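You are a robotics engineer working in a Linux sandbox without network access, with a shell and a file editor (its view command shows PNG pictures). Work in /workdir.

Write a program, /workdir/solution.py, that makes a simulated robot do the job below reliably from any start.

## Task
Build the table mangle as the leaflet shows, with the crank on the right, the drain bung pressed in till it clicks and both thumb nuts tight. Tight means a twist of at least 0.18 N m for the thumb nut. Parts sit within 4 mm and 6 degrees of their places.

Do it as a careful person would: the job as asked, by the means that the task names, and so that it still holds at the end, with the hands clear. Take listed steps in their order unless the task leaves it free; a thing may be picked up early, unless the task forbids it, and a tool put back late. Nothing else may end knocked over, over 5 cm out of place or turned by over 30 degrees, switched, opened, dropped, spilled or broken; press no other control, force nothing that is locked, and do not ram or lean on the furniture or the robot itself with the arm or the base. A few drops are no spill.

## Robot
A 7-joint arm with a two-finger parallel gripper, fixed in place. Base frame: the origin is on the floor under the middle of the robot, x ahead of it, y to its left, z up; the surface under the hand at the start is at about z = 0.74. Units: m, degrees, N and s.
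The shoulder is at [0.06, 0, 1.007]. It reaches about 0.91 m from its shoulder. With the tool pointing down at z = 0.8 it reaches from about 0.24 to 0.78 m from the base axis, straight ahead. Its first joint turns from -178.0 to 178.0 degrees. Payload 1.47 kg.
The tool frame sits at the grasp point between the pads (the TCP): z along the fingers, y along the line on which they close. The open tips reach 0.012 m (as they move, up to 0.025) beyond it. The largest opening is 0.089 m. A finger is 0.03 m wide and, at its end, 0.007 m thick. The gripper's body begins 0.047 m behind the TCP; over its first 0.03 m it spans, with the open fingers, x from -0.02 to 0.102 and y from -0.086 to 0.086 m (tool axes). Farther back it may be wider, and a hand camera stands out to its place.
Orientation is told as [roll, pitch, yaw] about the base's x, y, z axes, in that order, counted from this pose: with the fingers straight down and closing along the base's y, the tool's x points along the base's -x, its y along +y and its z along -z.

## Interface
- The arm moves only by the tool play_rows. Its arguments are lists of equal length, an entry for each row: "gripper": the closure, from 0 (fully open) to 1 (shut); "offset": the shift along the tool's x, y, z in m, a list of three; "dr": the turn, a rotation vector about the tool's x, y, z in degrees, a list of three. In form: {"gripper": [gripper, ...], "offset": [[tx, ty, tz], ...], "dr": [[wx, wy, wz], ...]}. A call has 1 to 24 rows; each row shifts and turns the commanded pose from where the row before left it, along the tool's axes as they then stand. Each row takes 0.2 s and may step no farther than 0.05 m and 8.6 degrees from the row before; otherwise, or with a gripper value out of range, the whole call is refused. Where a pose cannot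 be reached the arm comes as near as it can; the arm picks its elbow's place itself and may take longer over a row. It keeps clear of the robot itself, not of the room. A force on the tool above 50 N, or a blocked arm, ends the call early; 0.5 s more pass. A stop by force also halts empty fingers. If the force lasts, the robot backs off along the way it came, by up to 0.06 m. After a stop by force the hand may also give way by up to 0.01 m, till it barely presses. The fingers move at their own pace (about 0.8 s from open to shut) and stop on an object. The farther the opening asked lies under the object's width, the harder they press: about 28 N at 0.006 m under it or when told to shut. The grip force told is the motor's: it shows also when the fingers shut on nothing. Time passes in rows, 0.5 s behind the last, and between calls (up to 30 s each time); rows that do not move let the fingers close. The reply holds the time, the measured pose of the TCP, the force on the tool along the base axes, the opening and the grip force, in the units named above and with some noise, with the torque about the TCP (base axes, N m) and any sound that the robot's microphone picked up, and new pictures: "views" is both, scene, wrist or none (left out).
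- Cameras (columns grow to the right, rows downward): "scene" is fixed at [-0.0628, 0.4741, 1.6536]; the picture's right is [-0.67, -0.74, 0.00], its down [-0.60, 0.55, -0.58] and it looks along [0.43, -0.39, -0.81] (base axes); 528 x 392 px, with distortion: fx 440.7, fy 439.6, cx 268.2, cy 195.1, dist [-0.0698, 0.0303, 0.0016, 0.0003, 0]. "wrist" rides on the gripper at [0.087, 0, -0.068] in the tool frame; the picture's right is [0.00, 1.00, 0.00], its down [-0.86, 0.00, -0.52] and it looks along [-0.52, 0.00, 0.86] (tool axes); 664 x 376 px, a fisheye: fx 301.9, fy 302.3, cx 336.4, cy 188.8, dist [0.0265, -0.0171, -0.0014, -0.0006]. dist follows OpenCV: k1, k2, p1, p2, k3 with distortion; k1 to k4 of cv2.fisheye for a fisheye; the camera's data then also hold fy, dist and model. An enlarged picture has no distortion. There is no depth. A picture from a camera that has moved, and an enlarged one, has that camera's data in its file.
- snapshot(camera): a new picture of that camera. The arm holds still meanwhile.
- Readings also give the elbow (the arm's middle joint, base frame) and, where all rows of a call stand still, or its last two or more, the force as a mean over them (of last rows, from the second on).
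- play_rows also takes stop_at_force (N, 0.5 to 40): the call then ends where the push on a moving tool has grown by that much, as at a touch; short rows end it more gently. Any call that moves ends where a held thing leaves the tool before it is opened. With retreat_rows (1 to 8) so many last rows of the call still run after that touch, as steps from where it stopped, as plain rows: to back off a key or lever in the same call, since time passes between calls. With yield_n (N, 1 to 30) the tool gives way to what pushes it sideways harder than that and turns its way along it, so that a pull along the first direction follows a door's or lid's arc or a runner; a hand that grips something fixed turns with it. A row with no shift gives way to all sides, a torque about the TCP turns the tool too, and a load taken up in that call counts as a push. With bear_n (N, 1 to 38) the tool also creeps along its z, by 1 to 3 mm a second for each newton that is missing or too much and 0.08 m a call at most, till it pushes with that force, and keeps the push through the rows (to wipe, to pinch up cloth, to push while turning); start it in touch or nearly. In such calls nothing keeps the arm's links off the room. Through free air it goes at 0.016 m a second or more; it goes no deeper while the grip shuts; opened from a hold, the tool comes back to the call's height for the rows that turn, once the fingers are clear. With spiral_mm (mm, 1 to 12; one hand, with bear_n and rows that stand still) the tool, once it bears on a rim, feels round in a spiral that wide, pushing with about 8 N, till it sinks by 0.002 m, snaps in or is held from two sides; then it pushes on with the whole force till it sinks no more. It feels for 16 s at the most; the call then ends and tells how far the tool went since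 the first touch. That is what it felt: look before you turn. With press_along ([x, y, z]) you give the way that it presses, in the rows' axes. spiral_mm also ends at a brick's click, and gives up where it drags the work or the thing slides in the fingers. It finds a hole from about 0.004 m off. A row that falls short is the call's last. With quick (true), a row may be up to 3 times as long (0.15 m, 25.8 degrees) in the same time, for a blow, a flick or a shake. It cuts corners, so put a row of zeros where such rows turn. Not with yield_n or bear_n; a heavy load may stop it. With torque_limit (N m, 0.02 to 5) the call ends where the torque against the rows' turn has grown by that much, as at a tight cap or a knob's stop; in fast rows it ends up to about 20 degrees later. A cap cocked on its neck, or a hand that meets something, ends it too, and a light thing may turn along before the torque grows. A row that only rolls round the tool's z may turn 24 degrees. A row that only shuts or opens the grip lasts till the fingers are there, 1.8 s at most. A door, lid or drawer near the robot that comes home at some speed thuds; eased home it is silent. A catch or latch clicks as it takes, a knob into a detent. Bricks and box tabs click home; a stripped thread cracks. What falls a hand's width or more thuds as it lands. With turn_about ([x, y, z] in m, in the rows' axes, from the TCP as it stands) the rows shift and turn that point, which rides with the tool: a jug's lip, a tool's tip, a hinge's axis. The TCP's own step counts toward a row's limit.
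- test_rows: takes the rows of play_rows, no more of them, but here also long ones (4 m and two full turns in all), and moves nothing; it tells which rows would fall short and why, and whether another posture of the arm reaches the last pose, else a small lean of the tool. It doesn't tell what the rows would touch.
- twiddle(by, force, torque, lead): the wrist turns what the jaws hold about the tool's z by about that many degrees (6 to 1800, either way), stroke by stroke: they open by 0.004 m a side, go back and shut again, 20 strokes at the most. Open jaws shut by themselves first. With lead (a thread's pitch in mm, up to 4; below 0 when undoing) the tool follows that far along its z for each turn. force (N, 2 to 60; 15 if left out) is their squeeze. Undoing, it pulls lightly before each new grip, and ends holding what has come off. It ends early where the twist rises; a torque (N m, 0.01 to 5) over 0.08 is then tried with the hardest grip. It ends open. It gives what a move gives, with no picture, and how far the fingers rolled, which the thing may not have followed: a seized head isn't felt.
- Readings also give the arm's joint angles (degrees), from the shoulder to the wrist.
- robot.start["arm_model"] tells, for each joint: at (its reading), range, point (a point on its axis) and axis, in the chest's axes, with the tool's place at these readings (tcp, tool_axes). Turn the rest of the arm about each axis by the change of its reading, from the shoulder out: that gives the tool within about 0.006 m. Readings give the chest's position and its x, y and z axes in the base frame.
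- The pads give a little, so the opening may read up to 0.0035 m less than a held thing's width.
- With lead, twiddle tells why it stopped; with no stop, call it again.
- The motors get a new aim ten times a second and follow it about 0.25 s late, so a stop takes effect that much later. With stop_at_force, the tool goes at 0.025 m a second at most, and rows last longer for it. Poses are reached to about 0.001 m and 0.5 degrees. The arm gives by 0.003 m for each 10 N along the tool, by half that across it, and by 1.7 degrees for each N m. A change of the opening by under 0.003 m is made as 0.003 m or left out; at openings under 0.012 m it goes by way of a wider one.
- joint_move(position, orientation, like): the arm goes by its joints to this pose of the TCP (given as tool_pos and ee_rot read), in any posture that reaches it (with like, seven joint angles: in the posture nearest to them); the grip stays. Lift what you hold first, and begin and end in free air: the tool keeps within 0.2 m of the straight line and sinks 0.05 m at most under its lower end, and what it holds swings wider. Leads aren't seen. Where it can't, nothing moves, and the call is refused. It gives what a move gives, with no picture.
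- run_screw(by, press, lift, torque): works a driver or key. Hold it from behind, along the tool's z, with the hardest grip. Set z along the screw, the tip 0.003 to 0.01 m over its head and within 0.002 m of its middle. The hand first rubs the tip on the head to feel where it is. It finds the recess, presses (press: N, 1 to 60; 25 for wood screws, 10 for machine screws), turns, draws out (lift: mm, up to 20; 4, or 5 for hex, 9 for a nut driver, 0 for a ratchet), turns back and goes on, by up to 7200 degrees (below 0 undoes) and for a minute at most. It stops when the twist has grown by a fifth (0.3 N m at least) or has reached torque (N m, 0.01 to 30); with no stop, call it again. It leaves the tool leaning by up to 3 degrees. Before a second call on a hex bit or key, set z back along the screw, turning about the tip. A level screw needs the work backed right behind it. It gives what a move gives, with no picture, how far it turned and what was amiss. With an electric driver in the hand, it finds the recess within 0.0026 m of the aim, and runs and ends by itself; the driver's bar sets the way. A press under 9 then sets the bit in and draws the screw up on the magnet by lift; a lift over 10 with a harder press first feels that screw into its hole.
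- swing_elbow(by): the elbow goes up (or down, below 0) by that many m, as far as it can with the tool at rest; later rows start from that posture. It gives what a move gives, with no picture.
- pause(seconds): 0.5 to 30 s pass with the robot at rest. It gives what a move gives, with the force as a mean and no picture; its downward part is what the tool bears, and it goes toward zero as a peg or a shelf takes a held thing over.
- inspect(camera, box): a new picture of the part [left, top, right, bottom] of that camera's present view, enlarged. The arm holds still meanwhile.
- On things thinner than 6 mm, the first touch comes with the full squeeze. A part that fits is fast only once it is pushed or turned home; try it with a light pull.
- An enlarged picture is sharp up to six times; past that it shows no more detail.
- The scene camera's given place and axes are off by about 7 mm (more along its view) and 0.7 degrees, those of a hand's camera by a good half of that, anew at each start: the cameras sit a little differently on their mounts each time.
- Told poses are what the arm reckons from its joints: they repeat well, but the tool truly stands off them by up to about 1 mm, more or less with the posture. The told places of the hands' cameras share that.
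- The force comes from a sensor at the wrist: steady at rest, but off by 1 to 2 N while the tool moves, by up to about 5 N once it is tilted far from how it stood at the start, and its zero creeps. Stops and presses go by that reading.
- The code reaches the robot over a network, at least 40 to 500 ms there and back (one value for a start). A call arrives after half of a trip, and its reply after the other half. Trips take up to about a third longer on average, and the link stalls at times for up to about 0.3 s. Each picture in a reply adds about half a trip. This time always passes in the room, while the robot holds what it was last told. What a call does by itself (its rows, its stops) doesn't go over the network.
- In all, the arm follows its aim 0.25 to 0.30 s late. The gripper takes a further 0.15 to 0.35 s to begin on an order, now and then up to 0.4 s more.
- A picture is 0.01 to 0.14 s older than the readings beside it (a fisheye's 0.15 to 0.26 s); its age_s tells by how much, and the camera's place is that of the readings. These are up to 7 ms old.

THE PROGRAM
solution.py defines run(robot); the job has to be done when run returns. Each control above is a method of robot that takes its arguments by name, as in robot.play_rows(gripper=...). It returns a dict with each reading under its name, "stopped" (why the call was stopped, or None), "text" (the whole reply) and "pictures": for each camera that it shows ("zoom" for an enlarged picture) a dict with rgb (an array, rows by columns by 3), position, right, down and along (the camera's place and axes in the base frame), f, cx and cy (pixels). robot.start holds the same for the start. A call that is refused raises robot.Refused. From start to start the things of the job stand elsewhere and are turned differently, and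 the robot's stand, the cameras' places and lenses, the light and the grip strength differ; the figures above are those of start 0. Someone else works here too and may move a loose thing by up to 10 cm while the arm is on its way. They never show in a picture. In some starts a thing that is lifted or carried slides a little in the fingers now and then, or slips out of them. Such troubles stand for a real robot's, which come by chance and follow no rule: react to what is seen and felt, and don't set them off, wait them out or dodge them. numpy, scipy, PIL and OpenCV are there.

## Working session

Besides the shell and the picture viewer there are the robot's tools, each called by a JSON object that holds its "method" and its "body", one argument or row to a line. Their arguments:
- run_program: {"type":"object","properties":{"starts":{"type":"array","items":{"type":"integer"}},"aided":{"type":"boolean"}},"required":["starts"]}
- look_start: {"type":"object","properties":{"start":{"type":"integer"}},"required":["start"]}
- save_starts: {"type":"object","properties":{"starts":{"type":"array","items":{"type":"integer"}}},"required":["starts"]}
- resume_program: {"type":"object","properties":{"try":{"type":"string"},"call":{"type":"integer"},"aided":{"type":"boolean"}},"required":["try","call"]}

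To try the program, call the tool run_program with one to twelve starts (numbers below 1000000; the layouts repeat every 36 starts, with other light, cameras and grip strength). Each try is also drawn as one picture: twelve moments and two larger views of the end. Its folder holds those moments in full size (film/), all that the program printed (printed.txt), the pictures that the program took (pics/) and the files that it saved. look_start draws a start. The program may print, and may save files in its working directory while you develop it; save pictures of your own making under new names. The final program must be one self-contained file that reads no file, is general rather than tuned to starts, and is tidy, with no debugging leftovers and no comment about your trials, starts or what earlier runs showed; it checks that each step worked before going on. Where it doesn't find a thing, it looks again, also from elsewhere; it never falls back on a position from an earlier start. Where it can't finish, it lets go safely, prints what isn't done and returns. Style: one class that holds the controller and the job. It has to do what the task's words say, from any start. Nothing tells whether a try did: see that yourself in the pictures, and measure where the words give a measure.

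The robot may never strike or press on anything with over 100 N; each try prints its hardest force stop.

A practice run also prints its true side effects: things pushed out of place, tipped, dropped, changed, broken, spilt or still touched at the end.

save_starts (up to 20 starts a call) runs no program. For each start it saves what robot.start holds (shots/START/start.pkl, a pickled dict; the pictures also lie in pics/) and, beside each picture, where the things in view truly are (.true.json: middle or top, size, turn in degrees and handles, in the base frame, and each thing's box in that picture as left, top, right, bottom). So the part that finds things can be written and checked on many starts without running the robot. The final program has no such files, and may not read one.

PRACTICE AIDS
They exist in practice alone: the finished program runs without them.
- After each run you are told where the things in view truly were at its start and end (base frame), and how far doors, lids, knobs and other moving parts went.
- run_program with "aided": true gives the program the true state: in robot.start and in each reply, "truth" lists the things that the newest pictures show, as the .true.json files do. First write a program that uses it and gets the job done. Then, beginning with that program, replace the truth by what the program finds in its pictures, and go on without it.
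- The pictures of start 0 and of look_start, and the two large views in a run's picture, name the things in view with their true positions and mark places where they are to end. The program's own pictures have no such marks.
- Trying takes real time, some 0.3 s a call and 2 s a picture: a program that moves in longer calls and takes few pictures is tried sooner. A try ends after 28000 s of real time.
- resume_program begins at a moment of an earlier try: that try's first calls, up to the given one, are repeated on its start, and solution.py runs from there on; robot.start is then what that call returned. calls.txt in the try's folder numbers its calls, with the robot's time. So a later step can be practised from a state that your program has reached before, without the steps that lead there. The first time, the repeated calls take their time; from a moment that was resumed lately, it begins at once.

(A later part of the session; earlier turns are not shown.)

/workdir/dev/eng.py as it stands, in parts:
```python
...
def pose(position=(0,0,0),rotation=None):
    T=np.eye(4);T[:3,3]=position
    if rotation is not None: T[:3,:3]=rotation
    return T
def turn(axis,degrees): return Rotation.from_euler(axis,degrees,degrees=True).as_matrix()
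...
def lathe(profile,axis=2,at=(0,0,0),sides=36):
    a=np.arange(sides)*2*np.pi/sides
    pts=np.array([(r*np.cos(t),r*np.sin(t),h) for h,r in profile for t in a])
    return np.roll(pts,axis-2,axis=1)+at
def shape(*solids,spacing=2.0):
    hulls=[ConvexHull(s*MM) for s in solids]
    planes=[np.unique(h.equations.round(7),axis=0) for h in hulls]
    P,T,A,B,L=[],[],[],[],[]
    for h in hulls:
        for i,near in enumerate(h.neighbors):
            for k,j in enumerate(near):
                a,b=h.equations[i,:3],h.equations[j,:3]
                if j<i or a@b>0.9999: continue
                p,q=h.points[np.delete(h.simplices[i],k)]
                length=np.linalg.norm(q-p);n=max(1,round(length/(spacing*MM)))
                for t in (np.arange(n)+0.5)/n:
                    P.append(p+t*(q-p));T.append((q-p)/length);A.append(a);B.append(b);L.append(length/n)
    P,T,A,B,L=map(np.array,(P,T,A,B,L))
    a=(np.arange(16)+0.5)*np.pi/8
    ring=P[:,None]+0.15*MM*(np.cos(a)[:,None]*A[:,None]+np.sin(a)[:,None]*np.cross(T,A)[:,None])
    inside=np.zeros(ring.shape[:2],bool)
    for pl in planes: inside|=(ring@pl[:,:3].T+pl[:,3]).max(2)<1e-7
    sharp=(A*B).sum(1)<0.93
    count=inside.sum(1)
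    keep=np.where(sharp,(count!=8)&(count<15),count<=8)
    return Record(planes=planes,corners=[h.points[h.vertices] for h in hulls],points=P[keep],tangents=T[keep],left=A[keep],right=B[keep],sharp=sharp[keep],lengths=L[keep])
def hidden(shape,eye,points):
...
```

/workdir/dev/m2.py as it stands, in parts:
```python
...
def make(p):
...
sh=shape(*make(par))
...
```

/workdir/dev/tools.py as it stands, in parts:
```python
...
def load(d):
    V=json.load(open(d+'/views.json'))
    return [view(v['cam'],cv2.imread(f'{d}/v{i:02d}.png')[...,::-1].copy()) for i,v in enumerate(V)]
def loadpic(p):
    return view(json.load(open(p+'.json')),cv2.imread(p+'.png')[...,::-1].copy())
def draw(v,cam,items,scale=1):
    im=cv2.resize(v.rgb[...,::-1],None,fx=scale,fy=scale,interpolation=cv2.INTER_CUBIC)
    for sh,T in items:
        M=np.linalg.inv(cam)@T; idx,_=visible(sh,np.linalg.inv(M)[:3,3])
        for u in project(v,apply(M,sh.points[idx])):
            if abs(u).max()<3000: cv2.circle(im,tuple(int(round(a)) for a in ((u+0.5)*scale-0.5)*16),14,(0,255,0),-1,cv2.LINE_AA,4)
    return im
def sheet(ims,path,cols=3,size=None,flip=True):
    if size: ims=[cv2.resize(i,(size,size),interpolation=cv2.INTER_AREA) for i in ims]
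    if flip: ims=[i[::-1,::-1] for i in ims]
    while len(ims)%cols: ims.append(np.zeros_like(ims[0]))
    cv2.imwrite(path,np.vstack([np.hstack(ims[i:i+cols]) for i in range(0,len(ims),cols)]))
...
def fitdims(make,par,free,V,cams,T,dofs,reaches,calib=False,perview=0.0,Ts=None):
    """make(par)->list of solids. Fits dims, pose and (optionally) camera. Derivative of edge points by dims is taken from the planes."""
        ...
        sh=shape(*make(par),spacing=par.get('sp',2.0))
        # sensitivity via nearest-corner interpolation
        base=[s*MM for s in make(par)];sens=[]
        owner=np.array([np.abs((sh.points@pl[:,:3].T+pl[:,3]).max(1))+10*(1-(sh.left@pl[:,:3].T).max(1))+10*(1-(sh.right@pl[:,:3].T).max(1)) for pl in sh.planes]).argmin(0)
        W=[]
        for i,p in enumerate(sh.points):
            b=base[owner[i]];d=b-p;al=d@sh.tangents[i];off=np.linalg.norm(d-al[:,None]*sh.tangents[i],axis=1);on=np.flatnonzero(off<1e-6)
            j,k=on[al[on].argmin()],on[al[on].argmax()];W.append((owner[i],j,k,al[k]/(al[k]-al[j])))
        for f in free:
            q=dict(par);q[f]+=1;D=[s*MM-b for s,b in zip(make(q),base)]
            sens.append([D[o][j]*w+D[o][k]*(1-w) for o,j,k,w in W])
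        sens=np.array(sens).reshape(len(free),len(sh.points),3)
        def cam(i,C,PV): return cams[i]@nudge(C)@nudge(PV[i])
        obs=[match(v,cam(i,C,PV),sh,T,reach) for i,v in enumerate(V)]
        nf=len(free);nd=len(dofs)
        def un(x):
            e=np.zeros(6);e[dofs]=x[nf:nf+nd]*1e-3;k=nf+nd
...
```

View /tmp/a.png

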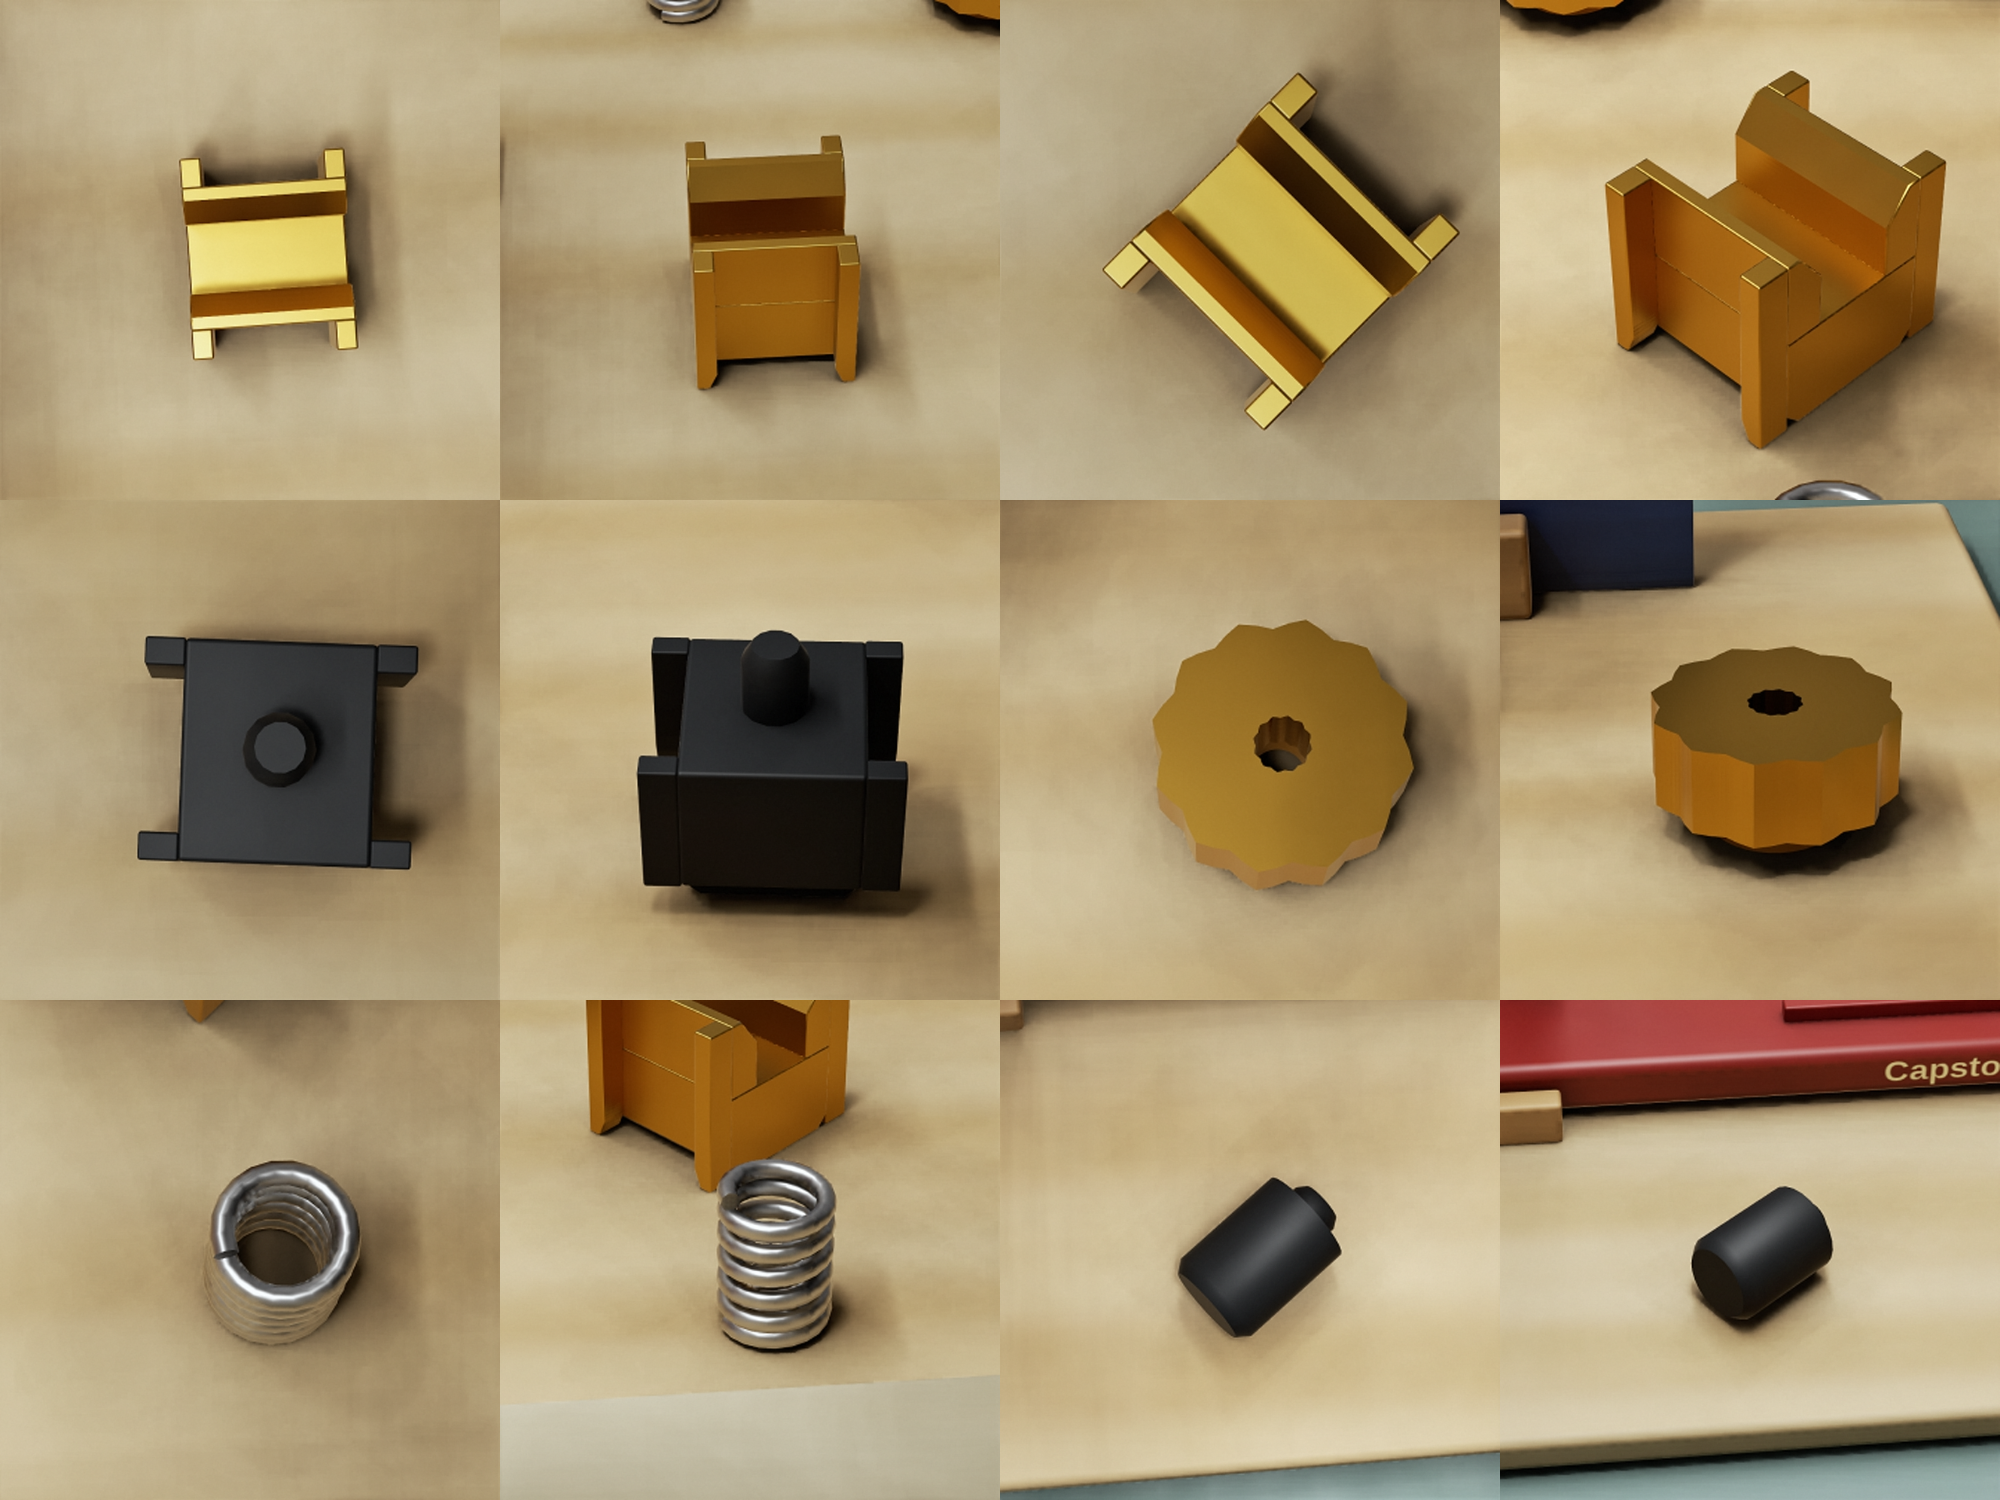

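```bash
cd /workdir/dev; python3 - <<'E'
s=open('eng.py').read()
s=s.replace("    P,T,A,B,L=[],[],[],[],[]\n    for h in hulls:","    P,T,A,B,L=[],[],[],[],[];W=[]\n    for o,h in enumerate(hulls):")
s=s.replace("L.append(length/n)","L.append(length/n);W.append((o,*np.delete(h.simplices[i],k),1-t))")
s=s.replace("lengths=L[keep])","lengths=L[keep],W=[w for w,k in zip(W,keep) if k])")
open('eng.py','w').write(s)
s=open('tools.py').read()
a=s.index("        owner=");b=s.index("        for f in free:")
s=s[:a]+"        W=sh.W\n"+s[b:]
open('tools.py','w').write(s)
E
time python3 m2.py
```

```text
10 med 0.93 13243
8 med 0.86 13263
6 med 0.79 13255
{} pos [411.   29.3 750.7] [  0.   0. -90.]
cal [ 0.85  1.56 -1.57] [ 0.178 -0.063 -0.032]
8 med 0.37 13334
6 med 0.29 13394
4 med 0.24 13291
3 med 0.22 12877
3 med 0.22 12901
{'bx': 124.71, 'bf': -59.47, 'bb': 67.5, 'pi': 96.06, 'po': 113.82, 'si': 11.42, 'so': 27.91, 'fl': 46.62, 'top': 167.64, 'cy': 1.95, 'cz': 3.21, 'sr': 2.97, 'st': 191.55, 'sc': 1.5, 'sr2': 2.0, 'sx': 104.95, 'sy': 20.49, 'rx': 50.24, 'ri': 45.01, 'ro': 48.07, 'rh': 14.15, 'qi': 89.94, 'qo': 89.95, 'qy': 19.96, 'ki': 72.06, 'km': 86.26, 'ko': 90.7, 'k0': 50.1, 'k1': 54.58, 'k2': 61.15, 'k3': 65.97, 'kh': 36.83} pos [410.9  29.2 752.2] [  0.     0.   -90.12]
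cal [ 0.13 -0.75  0.11] [-0.161 -0.03   0.075]
[[-0.1   0.41 -0.01]
 [-0.05  0.1  -0.16]
 [-0.02 -0.09  0.01]
 [-0.03  0.03 -0.29]
 [ 0.05 -0.14  0.04]
 [ 0.05 -0.21  0.22]
 [ 0.12  0.06 -0.05]
 [ 0.   -0.    0.08]
 [ 0.25 -0.03  0.12]
 [ 0.02 -0.11 -0.01]
 [-0.23  0.07 -0.  ]
 [-0.06 -0.09  0.05]]
real	0m15.924s
user	0m27.968s
sys	0m0.307s
```

View /tmp/a.png

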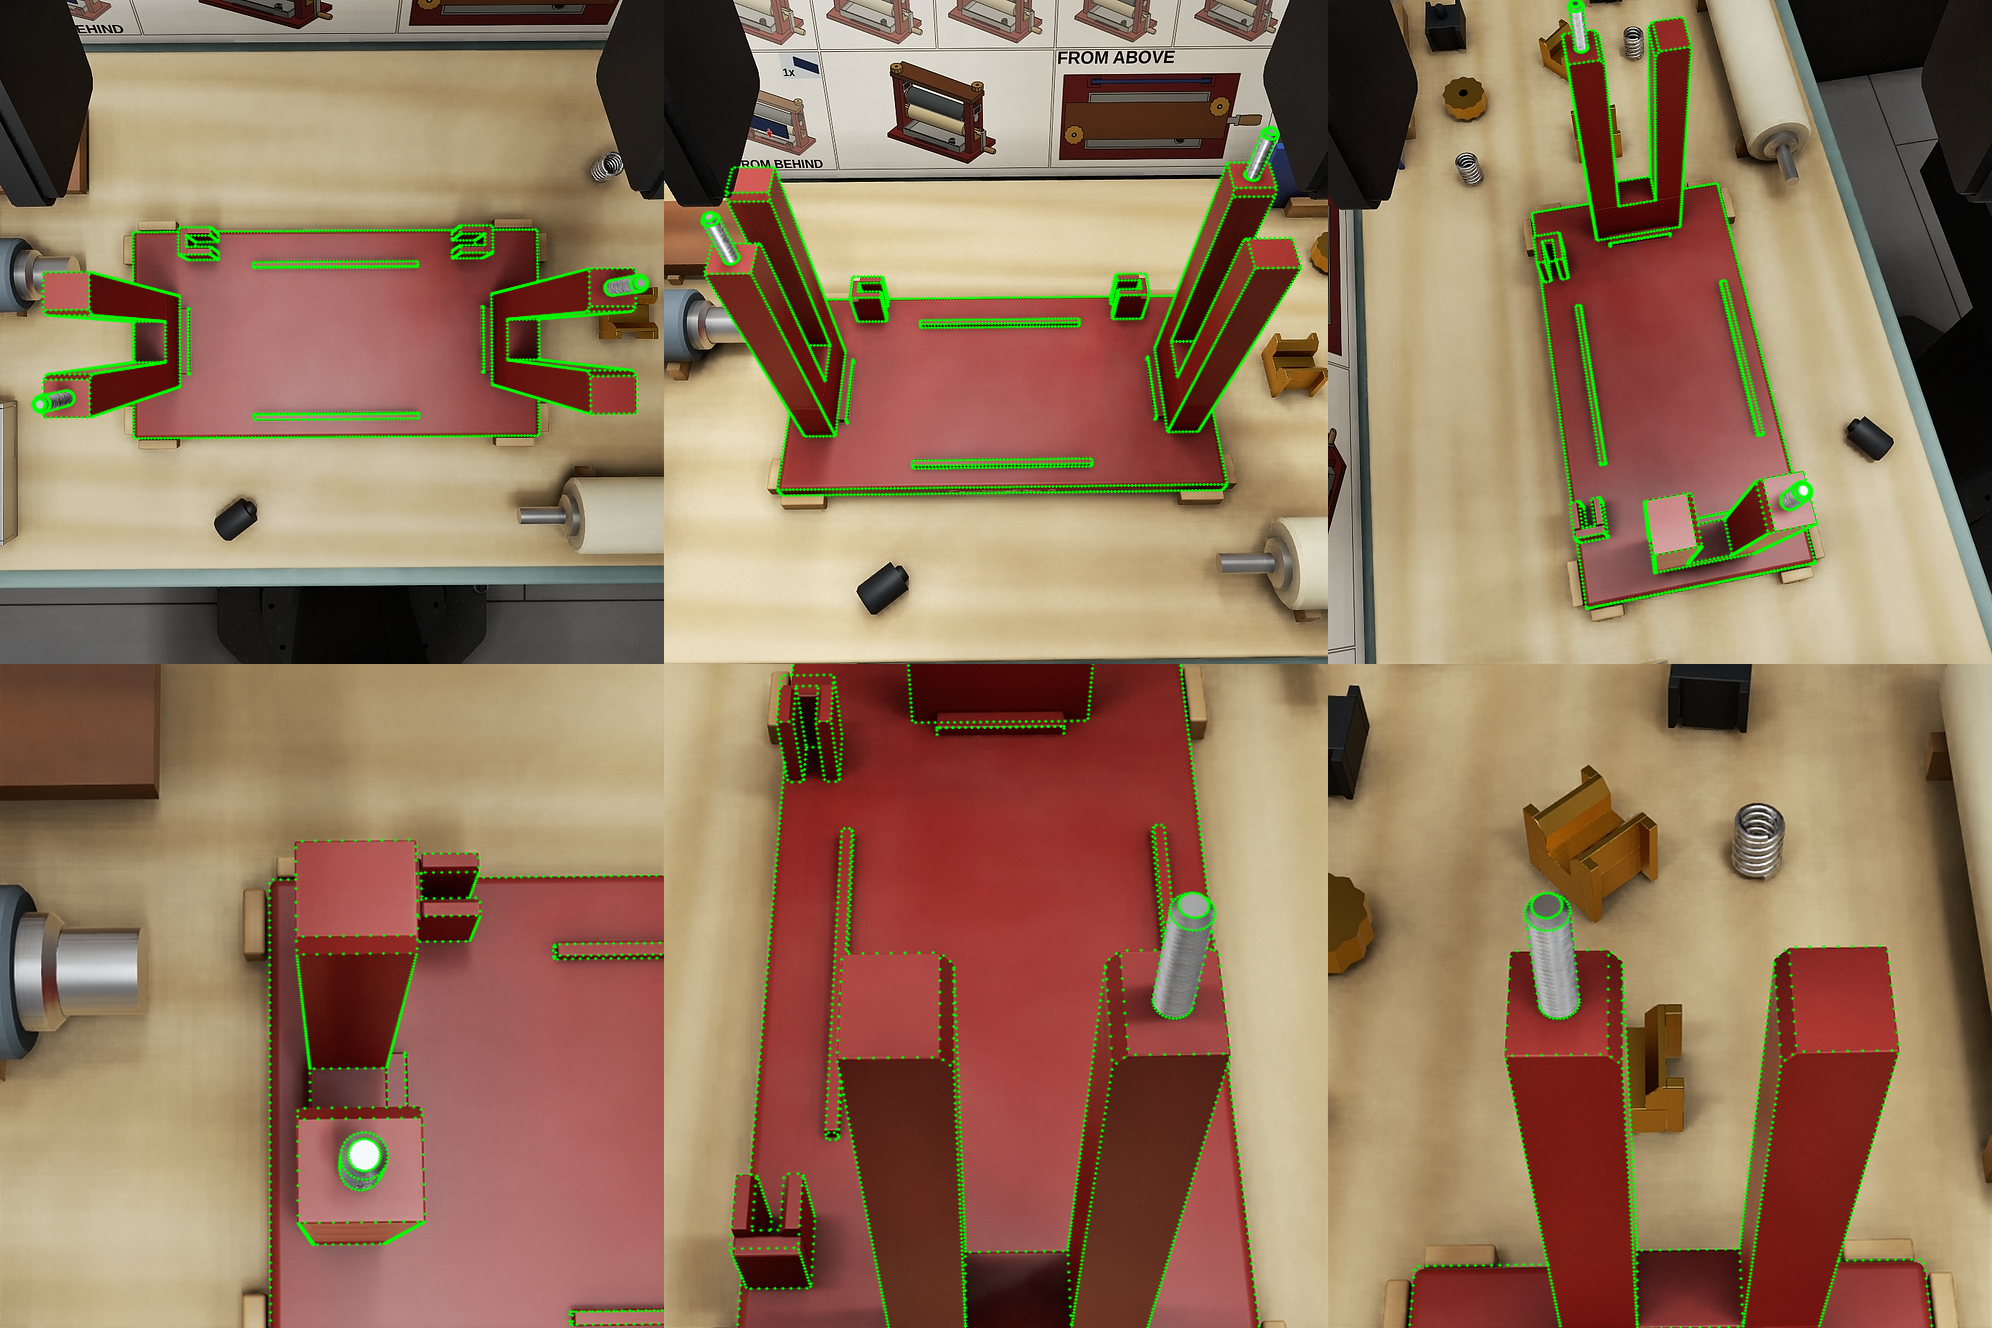

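```bash
cd /workdir/dev; cat > m3.py <<'E'
from tools import *
V=load('/workdir/runs/007_start0');C=np.load('C0.npy')
out=[]
def run(name,make,par,ids,T,dofs,reaches=(24,16,10,6,4,3),fixed=(),VV=None):
    vs=[(VV or V)[i] for i in ids];print('==',name)
    par=dict(par,sp=par.get('sp',0.7))
    par,T,cams,_=fitdims(make,par,[],vs,[v.pose@C for v in vs],T,dofs,reaches[:3])
    par,T,cams,_=fitdims(make,par,[k for k in par if k!='sp' and k not in fixed],vs,cams,T,dofs,reaches[2:],perview=10)
    sh=shape(*make(par),spacing=par['sp'])
    for v,c in zip(vs,cams): out.append(draw(v,c,[(sh,T)]))
def bearing(p):
    g=Record(**p);S=[np.array([(x,s*y,z) for x in(-g.x,g.x) for s in(-1,1) for y,z in((g.y-g.bc,0),(g.y,g.bz),(g.y,g.fl))])]
    for s in(-1,1):
        S.append(np.array([(x,s*y,z) for x in(-g.x,g.x) for y,z in((g.c,g.fl),(g.y,g.fl),(g.y,g.h),(g.ct,g.h),(g.c,g.cz))]))
        for t in(-1,1): S.append(np.array([(t*x,s*y,z) for y in(g.y,g.fy) for x,z in((g.x,0),(g.x,g.h),(g.fx,g.h),(g.fx,g.fz),(g.fb,0))]))
    return S
B=dict(x=12.5,y=11,bc=1.5,bz=2,fl=13,c=5.5,h=26,ct=9,cz=20,fy=15.5,fx=9.5,fz=3,fb=11)
def block(p):
    g=Record(**p);S=[np.array([(x,s*y,z) for x in(-g.x,g.x) for s in(-1,1) for y,z in((g.y-g.bc,0),(g.y,g.bz),(g.y,g.h))])]
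    for s in(-1,1):
        for t in(-1,1): S.append(np.array([(t*x,s*y,z) for y in(g.y,g.fy) for x,z in((g.x,g.f0),(g.x,g.h),(g.fx,g.h),(g.fx,g.fz),(g.fb,g.f0))]))
    S.append(lathe(((g.h,g.r),(g.pz,g.r),(g.top,g.r2))))
    return S
K=dict(x=12.5,y=11,bc=2,bz=3,h=23,fy=15.5,fx=9.5,fz=6,fb=11,f0=3,r=4,pz=30,top=33,r2=2.7)
def nut(p):
    g=Record(**p);S=[lathe(((0,g.cr),(g.z0,g.cr))),lathe(((g.h,g.hr),(g.h+0.2,g.hr)))]
    for k in range(6):
        S.append(np.array([(s*r*np.cos(np.radians(30*k+a)),s*r*np.sin(np.radians(30*k+a)),z) for s in(-1,1) for r,a in((g.ri,-15),(g.ro,0),(g.ri,15)) for z in(g.z0,g.h)]))
    return S
N=dict(cr=11,z0=4,h=16,hr=3.2,ri=14,ro=15)
def spring(p):
    g=Record(**p);return [lathe(((0,g.r),(g.h,g.r))),lathe(((g.h,g.ri),(g.h+0.2,g.ri)))]
def bung(p):
    g=Record(**p);return [lathe(((g.s,g.r),(g.c,g.r),(g.h,g.rt))),lathe(((0,g.r0),(g.sc,g.rs),(g.s,g.rs)))]
if __name__=='__main__':
    run('bearing',bearing,B,[14,15],pose((0.436,-0.2277,0.749),turn('z',41)),[0,1,2,5])
    run('block',block,K,[16,17],pose((0.398,-0.2947,0.749),turn('z',174)),[0,1,2,5],fixed=('top',))
    run('nut',nut,N,[18,19],pose((0.496,-0.3307,0.749),turn('z',0)),[0,1,2,5],fixed=('h',))
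    run('spring',spring,dict(r=7.8,h=21,ri=5.5),[20,21],pose((0.386,-0.2297,0.749)),[0,1,2])
    R=turn('z',-48)@turn('y',-90)
    run('bung',bung,dict(s=4,r=8.5,c=24.5,h=26,rt=7,r0=4,sc=1.5,rs=5),[22,23,0,1,3,4],pose(np.array((0.301,0.0915,0.7575))-R[:,2]*0.013,R),[0,1,2,3,4],fixed=('h',))
    sheet(out[:10],'/tmp/a.png',cols=4,size=480)
E
time python3 m3.py | grep -v ' med '
```

```text
== bearing
{} pos [ 435.8 -227.9  749.3] [ 0.    0.   41.31]
{'x': 12.54, 'y': 10.93, 'bc': 1.96, 'bz': 1.84, 'fl': 14.06, 'c': 5.49, 'h': 25.96, 'ct': 8.96, 'cz': 20.96, 'fy': 15.4, 'fx': 9.53, 'fz': 1.6, 'fb': 10.89} pos [ 435.8 -227.8  749.2] [ 0.  0. 41.]
[[-0.09 -0.14  0.19]
 [ 0.09  0.14 -0.19]]
== block
{} pos [ 397.5 -294.9  750.3] [  0.     0.   173.75]
{'x': 12.64, 'y': 10.99, 'bc': 1.62, 'bz': 4.87, 'h': 22.79, 'fy': 15.45, 'fx': 9.66, 'fz': 5.85, 'fb': 14.01, 'f0': 0.78, 'r': 3.93, 'pz': 30.2, 'r2': 2.77} pos [ 397.6 -294.8  750.4] [  0.     0.   173.68]
[[-0.01 -0.12  0.04]
 [ 0.01  0.12 -0.04]]
== nut
{} pos [ 495.3 -331.   749.4] [ 0.    0.   -2.21]
{'cr': 10.79, 'z0': 5.07, 'hr': 3.14, 'ri': 14.97, 'ro': 14.24} pos [ 495.3 -331.   749.3] [ 0.    0.   -0.16]
[[-0.02  0.14  0.04]
 [ 0.02 -0.14 -0.04]]
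== spring
{} pos [ 386.3 -230.2  748.3] [0. 0. 0.]
{'r': 7.52, 'h': 19.76, 'ri': 5.43} pos [ 385.5 -230.1  749.9] [0. 0. 0.]
[[-0.02 -0.27 -0.01]
 [ 0.02  0.27  0.01]]
== bung
{} pos [308.9  80.9 757.4] [169.34 -89.9  137.76]
{'s': 3.94, 'r': 8.46, 'c': 24.51, 'rt': 6.96, 'r0': 1.77, 'sc': 0.57, 'rs': 3.89} pos [308.7  80.9 757.7] [ 16.91 -89.94 -69.65]
[[-0.25 -0.01 -0.04]
 [ 0.09 -0.07  0.1 ]
 [-0.04  0.24  0.05]
 [ 0.03 -0.06  0.  ]
 [ 0.1   0.03 -0.04]
 [ 0.07 -0.12 -0.07]]
real	0m4.126s
user	0m6.383s
sys	0m0.190s
```

View /tmp/a.png

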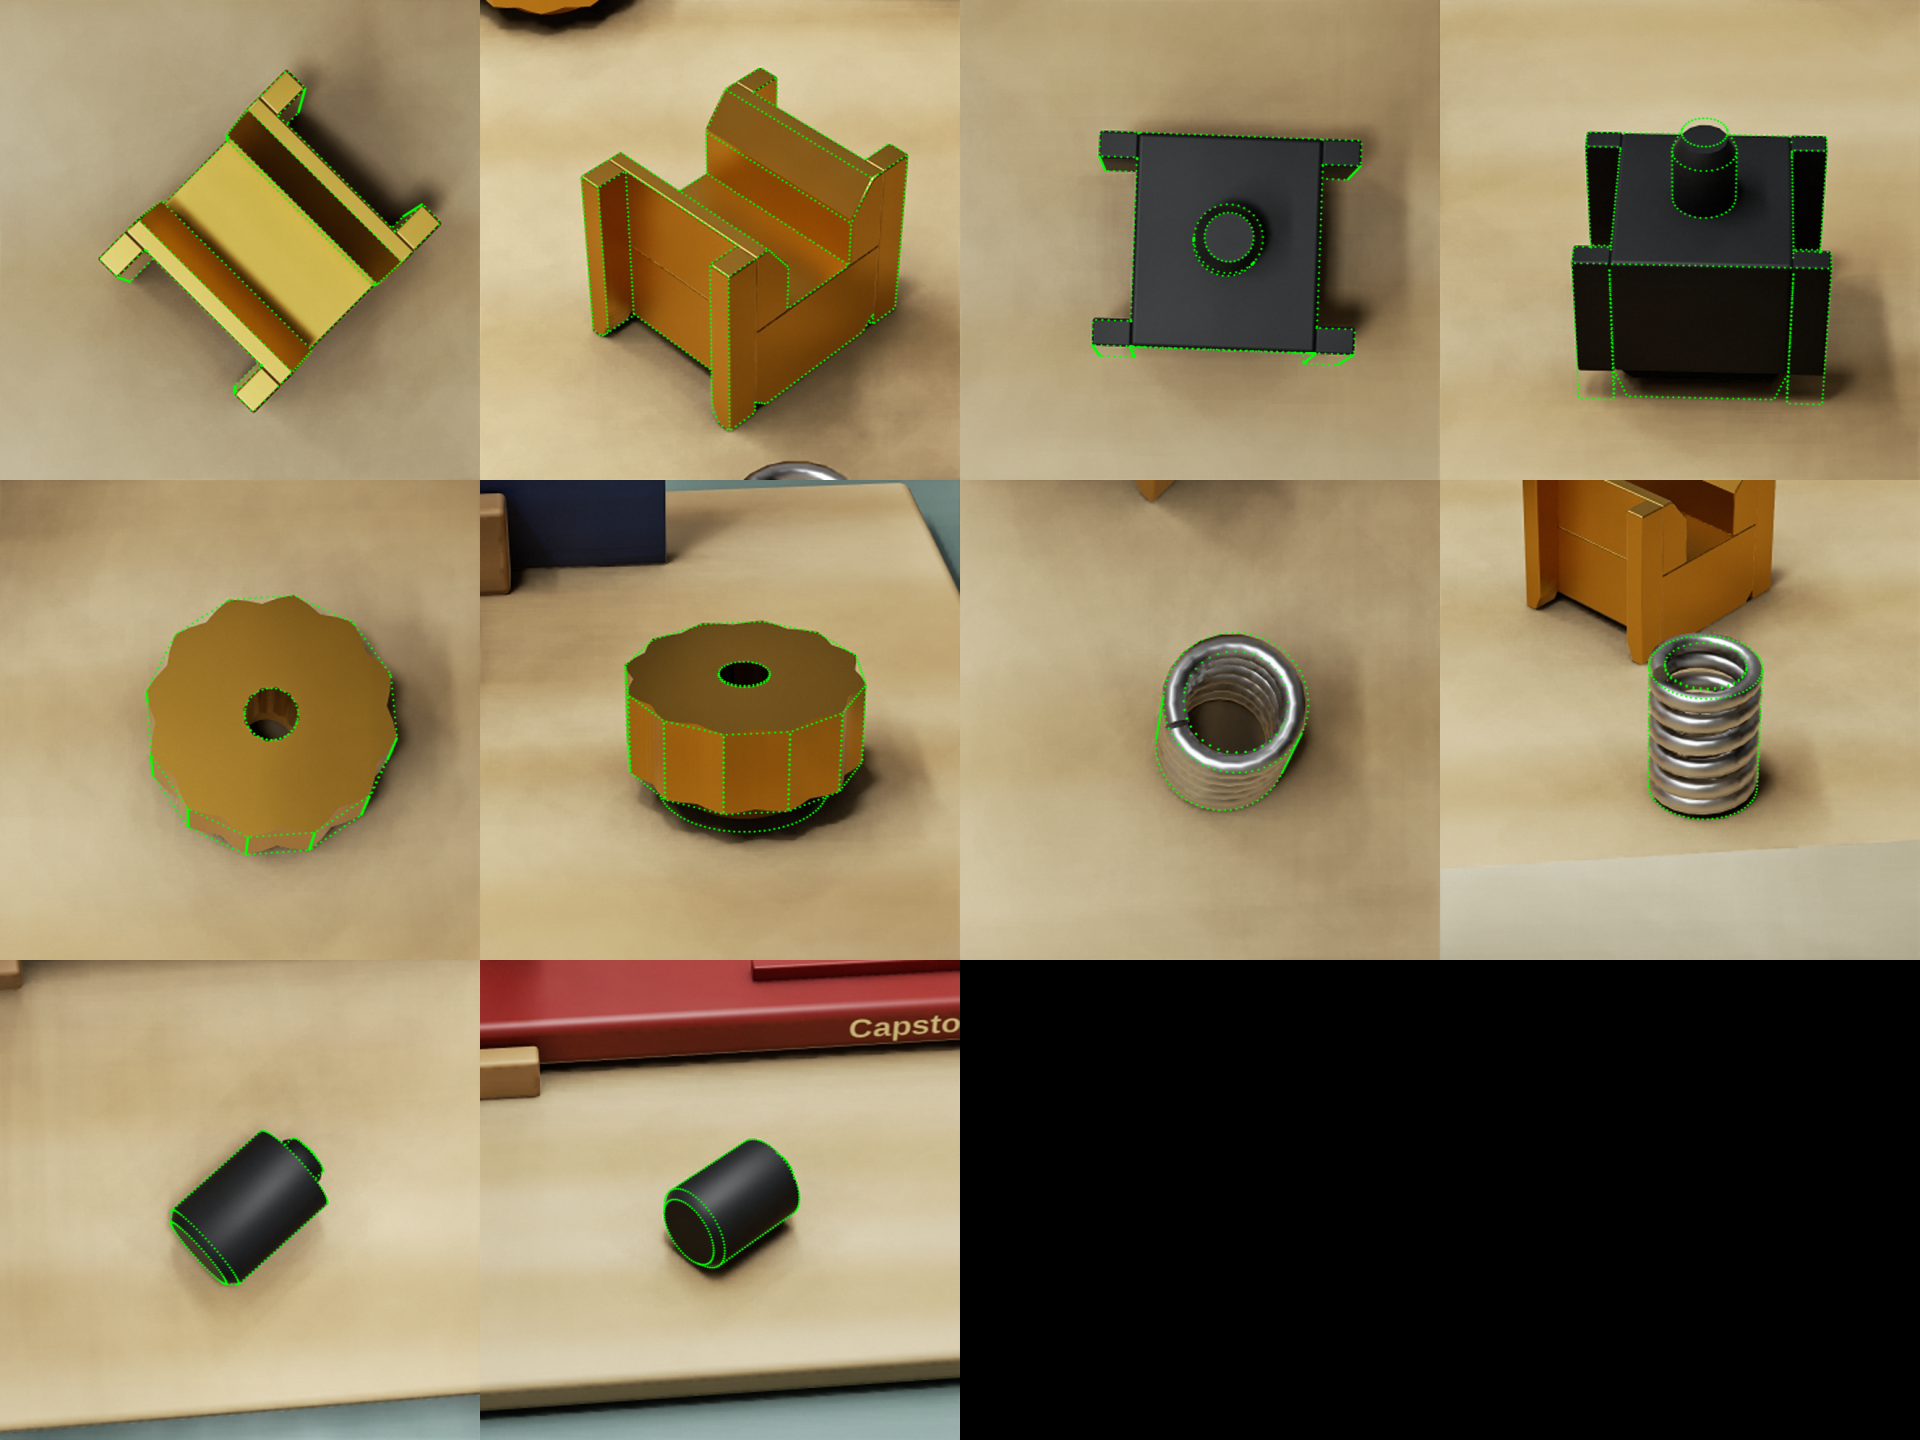

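```bash
cd /workdir/dev; cat > m4.py <<'E'
from m3 import *
W=[loadpic('/workdir/runs/006_start0/pics/%03d_zoom'%i) for i in (20,22,25,27)]
def pan(p):
    g=Record(**p);S=[box((-g.x,g.x),(-g.y,g.y),(0,g.f)),lathe(((g.f,g.hr),(g.f+0.2,g.hr)),at=(g.hx,g.hy,0))]
    for s in(-1,1): S+=[box((-g.x,g.x),(s*g.yi,s*g.y),(g.f,g.h)),box((s*g.xi,s*g.x),(-g.yi,g.yi),(g.f,g.h))]
    return S
def plain(p):
    g=Record(**p);return [lathe(((-g.l,g.rc),(-g.lc,g.r),(g.lc,g.r),(g.l,g.rc)),0),lathe(((-g.m,g.mc),(-g.mm,g.mr),(g.mm,g.mr),(g.m,g.mc)),0),lathe(((-g.e,g.j),(g.e,g.j)),0)]
def bar(p):
    g=Record(**p);return [box((-g.x,g.x),(-g.y,g.y),(0,g.h))]+[lathe(((g.h,g.r),(g.h+0.2,g.r)),at=(s*g.hx,s*g.hy,0)) for s in(-1,1)]
def crank(p):
    g=Record(**p);return [lathe(((-g.l,g.rc),(-g.lc,g.r),(g.lc,g.r),(g.l,g.rc)),0),lathe(((-g.m,g.mc),(-g.mm,g.mr),(g.mm,g.mr),(g.m,g.mc)),0),lathe(((-g.e,g.j),(g.e2,g.j)),0),box((g.e2,g.a),(-g.a0,g.a1),(-g.aw,g.aw)),lathe(((g.a,g.hr),(g.he,g.hr)),0,at=(0,g.hy,0))]
def guard(p):
    g=Record(**p);return [box((-g.x,g.x),(-g.y,g.y),(0,g.h))]
r=turn('z',-90);RR=(12,8,6,4,3,3)
run('pan',pan,dict(x=88,y=43,f=3,hr=5,hx=52,hy=-26,yi=40.5,xi=85.5,h=20,sp=2),[0,1,2,3],pose((0.3307,0.3192,0.749),r),[0,1,5],RR,VV=W)
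run('plain',plain,dict(l=85,rc=20,lc=83,r=22,m=94,mc=12,mm=91,mr=15,e=114,j=11,sp=2),[1,2,3],pose((0.4507,0.2992,0.776),r),[0,1,2,5],RR,VV=W)
run('bar',bar,dict(x=120,y=28,h=12,r=3.7,hx=105,hy=20.5,sp=2),[1,2,3],pose((0.5307,0.3042,0.757),r),[0,1,2,5],RR,VV=W)
run('crank',crank,dict(l=85,rc=20,lc=83,r=22,m=92,mc=12,mm=89,mr=15,e=115,j=5,e2=135,a=141,a0=7,a1=52,aw=7,hr=7,he=172,hy=45,sp=2),[24,26],pose((0.3057,-0.1943,0.776),r@turn('x',-18)),[0,1,2,3,5],(16,12,8,6,4,3))
run('guard',guard,dict(x=85,y=2.5,h=60,sp=2),[27,28,29],pose((0.5657,-0.2408,0.749),r),[0,1,5],RR)
sheet([out[i] for i in (0,1,5,8,10,11)],'/tmp/a.png',cols=3)
E
time python3 m4.py | grep -v ' med ' | grep -v '^ *\['
```

```text
== pan
{} pos [331.6 319.2 749. ] [  0.    0.  -90.1]
{'x': 88.23, 'y': 42.85, 'f': 1.56, 'hr': 5.55, 'hx': 55.39, 'hy': -28.1, 'yi': 40.62, 'xi': 85.93, 'h': 18.12} pos [331.8 319.2 749. ] [  0.     0.   -90.14]
== plain
{} pos [452.  299.1 776. ] [  0.     0.   -90.12]
{'l': 85.56, 'rc': 19.97, 'lc': 83.53, 'r': 22.19, 'm': 92.15, 'mc': 14.95, 'mm': 92.12, 'mr': 14.98, 'e': 114.7, 'j': 10.99} pos [452.2 299.  775.4] [  0.     0.   -90.11]
== bar
{} pos [532.6 303.8 756.5] [  0.     0.   -90.08]
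{'x': 120.69, 'y': 28.15, 'h': 11.93, 'r': 3.8, 'hx': 105.56, 'hy': 20.65} pos [532.8 303.8 756.2] [  0.     0.   -90.13]
== crank
{} pos [ 306.  -194.7  775.3] [-2.348e+01  3.000e-02 -8.993e+01]
{'l': 85.49, 'rc': 17.19, 'lc': 84.13, 'r': 21.76, 'm': 91.07, 'mc': 7.62, 'mm': 88.86, 'mr': 12.02, 'e': 116.65, 'j': 4.78, 'e2': 133.63, 'a': 137.28, 'a0': 7.64, 'a1': 51.78, 'aw': 8.28, 'hr': 6.79, 'he': 170.03, 'hy': 45.66} pos [ 305.9 -195.3  775.7] [-2.126e+01 -5.000e-02 -9.012e+01]
== guard
{} pos [ 565.8 -241.1  749. ] [  0.     0.   -90.13]
{'x': 84.85, 'y': 2.48, 'h': 59.47} pos [ 565.9 -241.1  749. ] [  0.     0.   -90.13]
real	0m9.294s
user	0m10.466s
sys	0m1.317s
```

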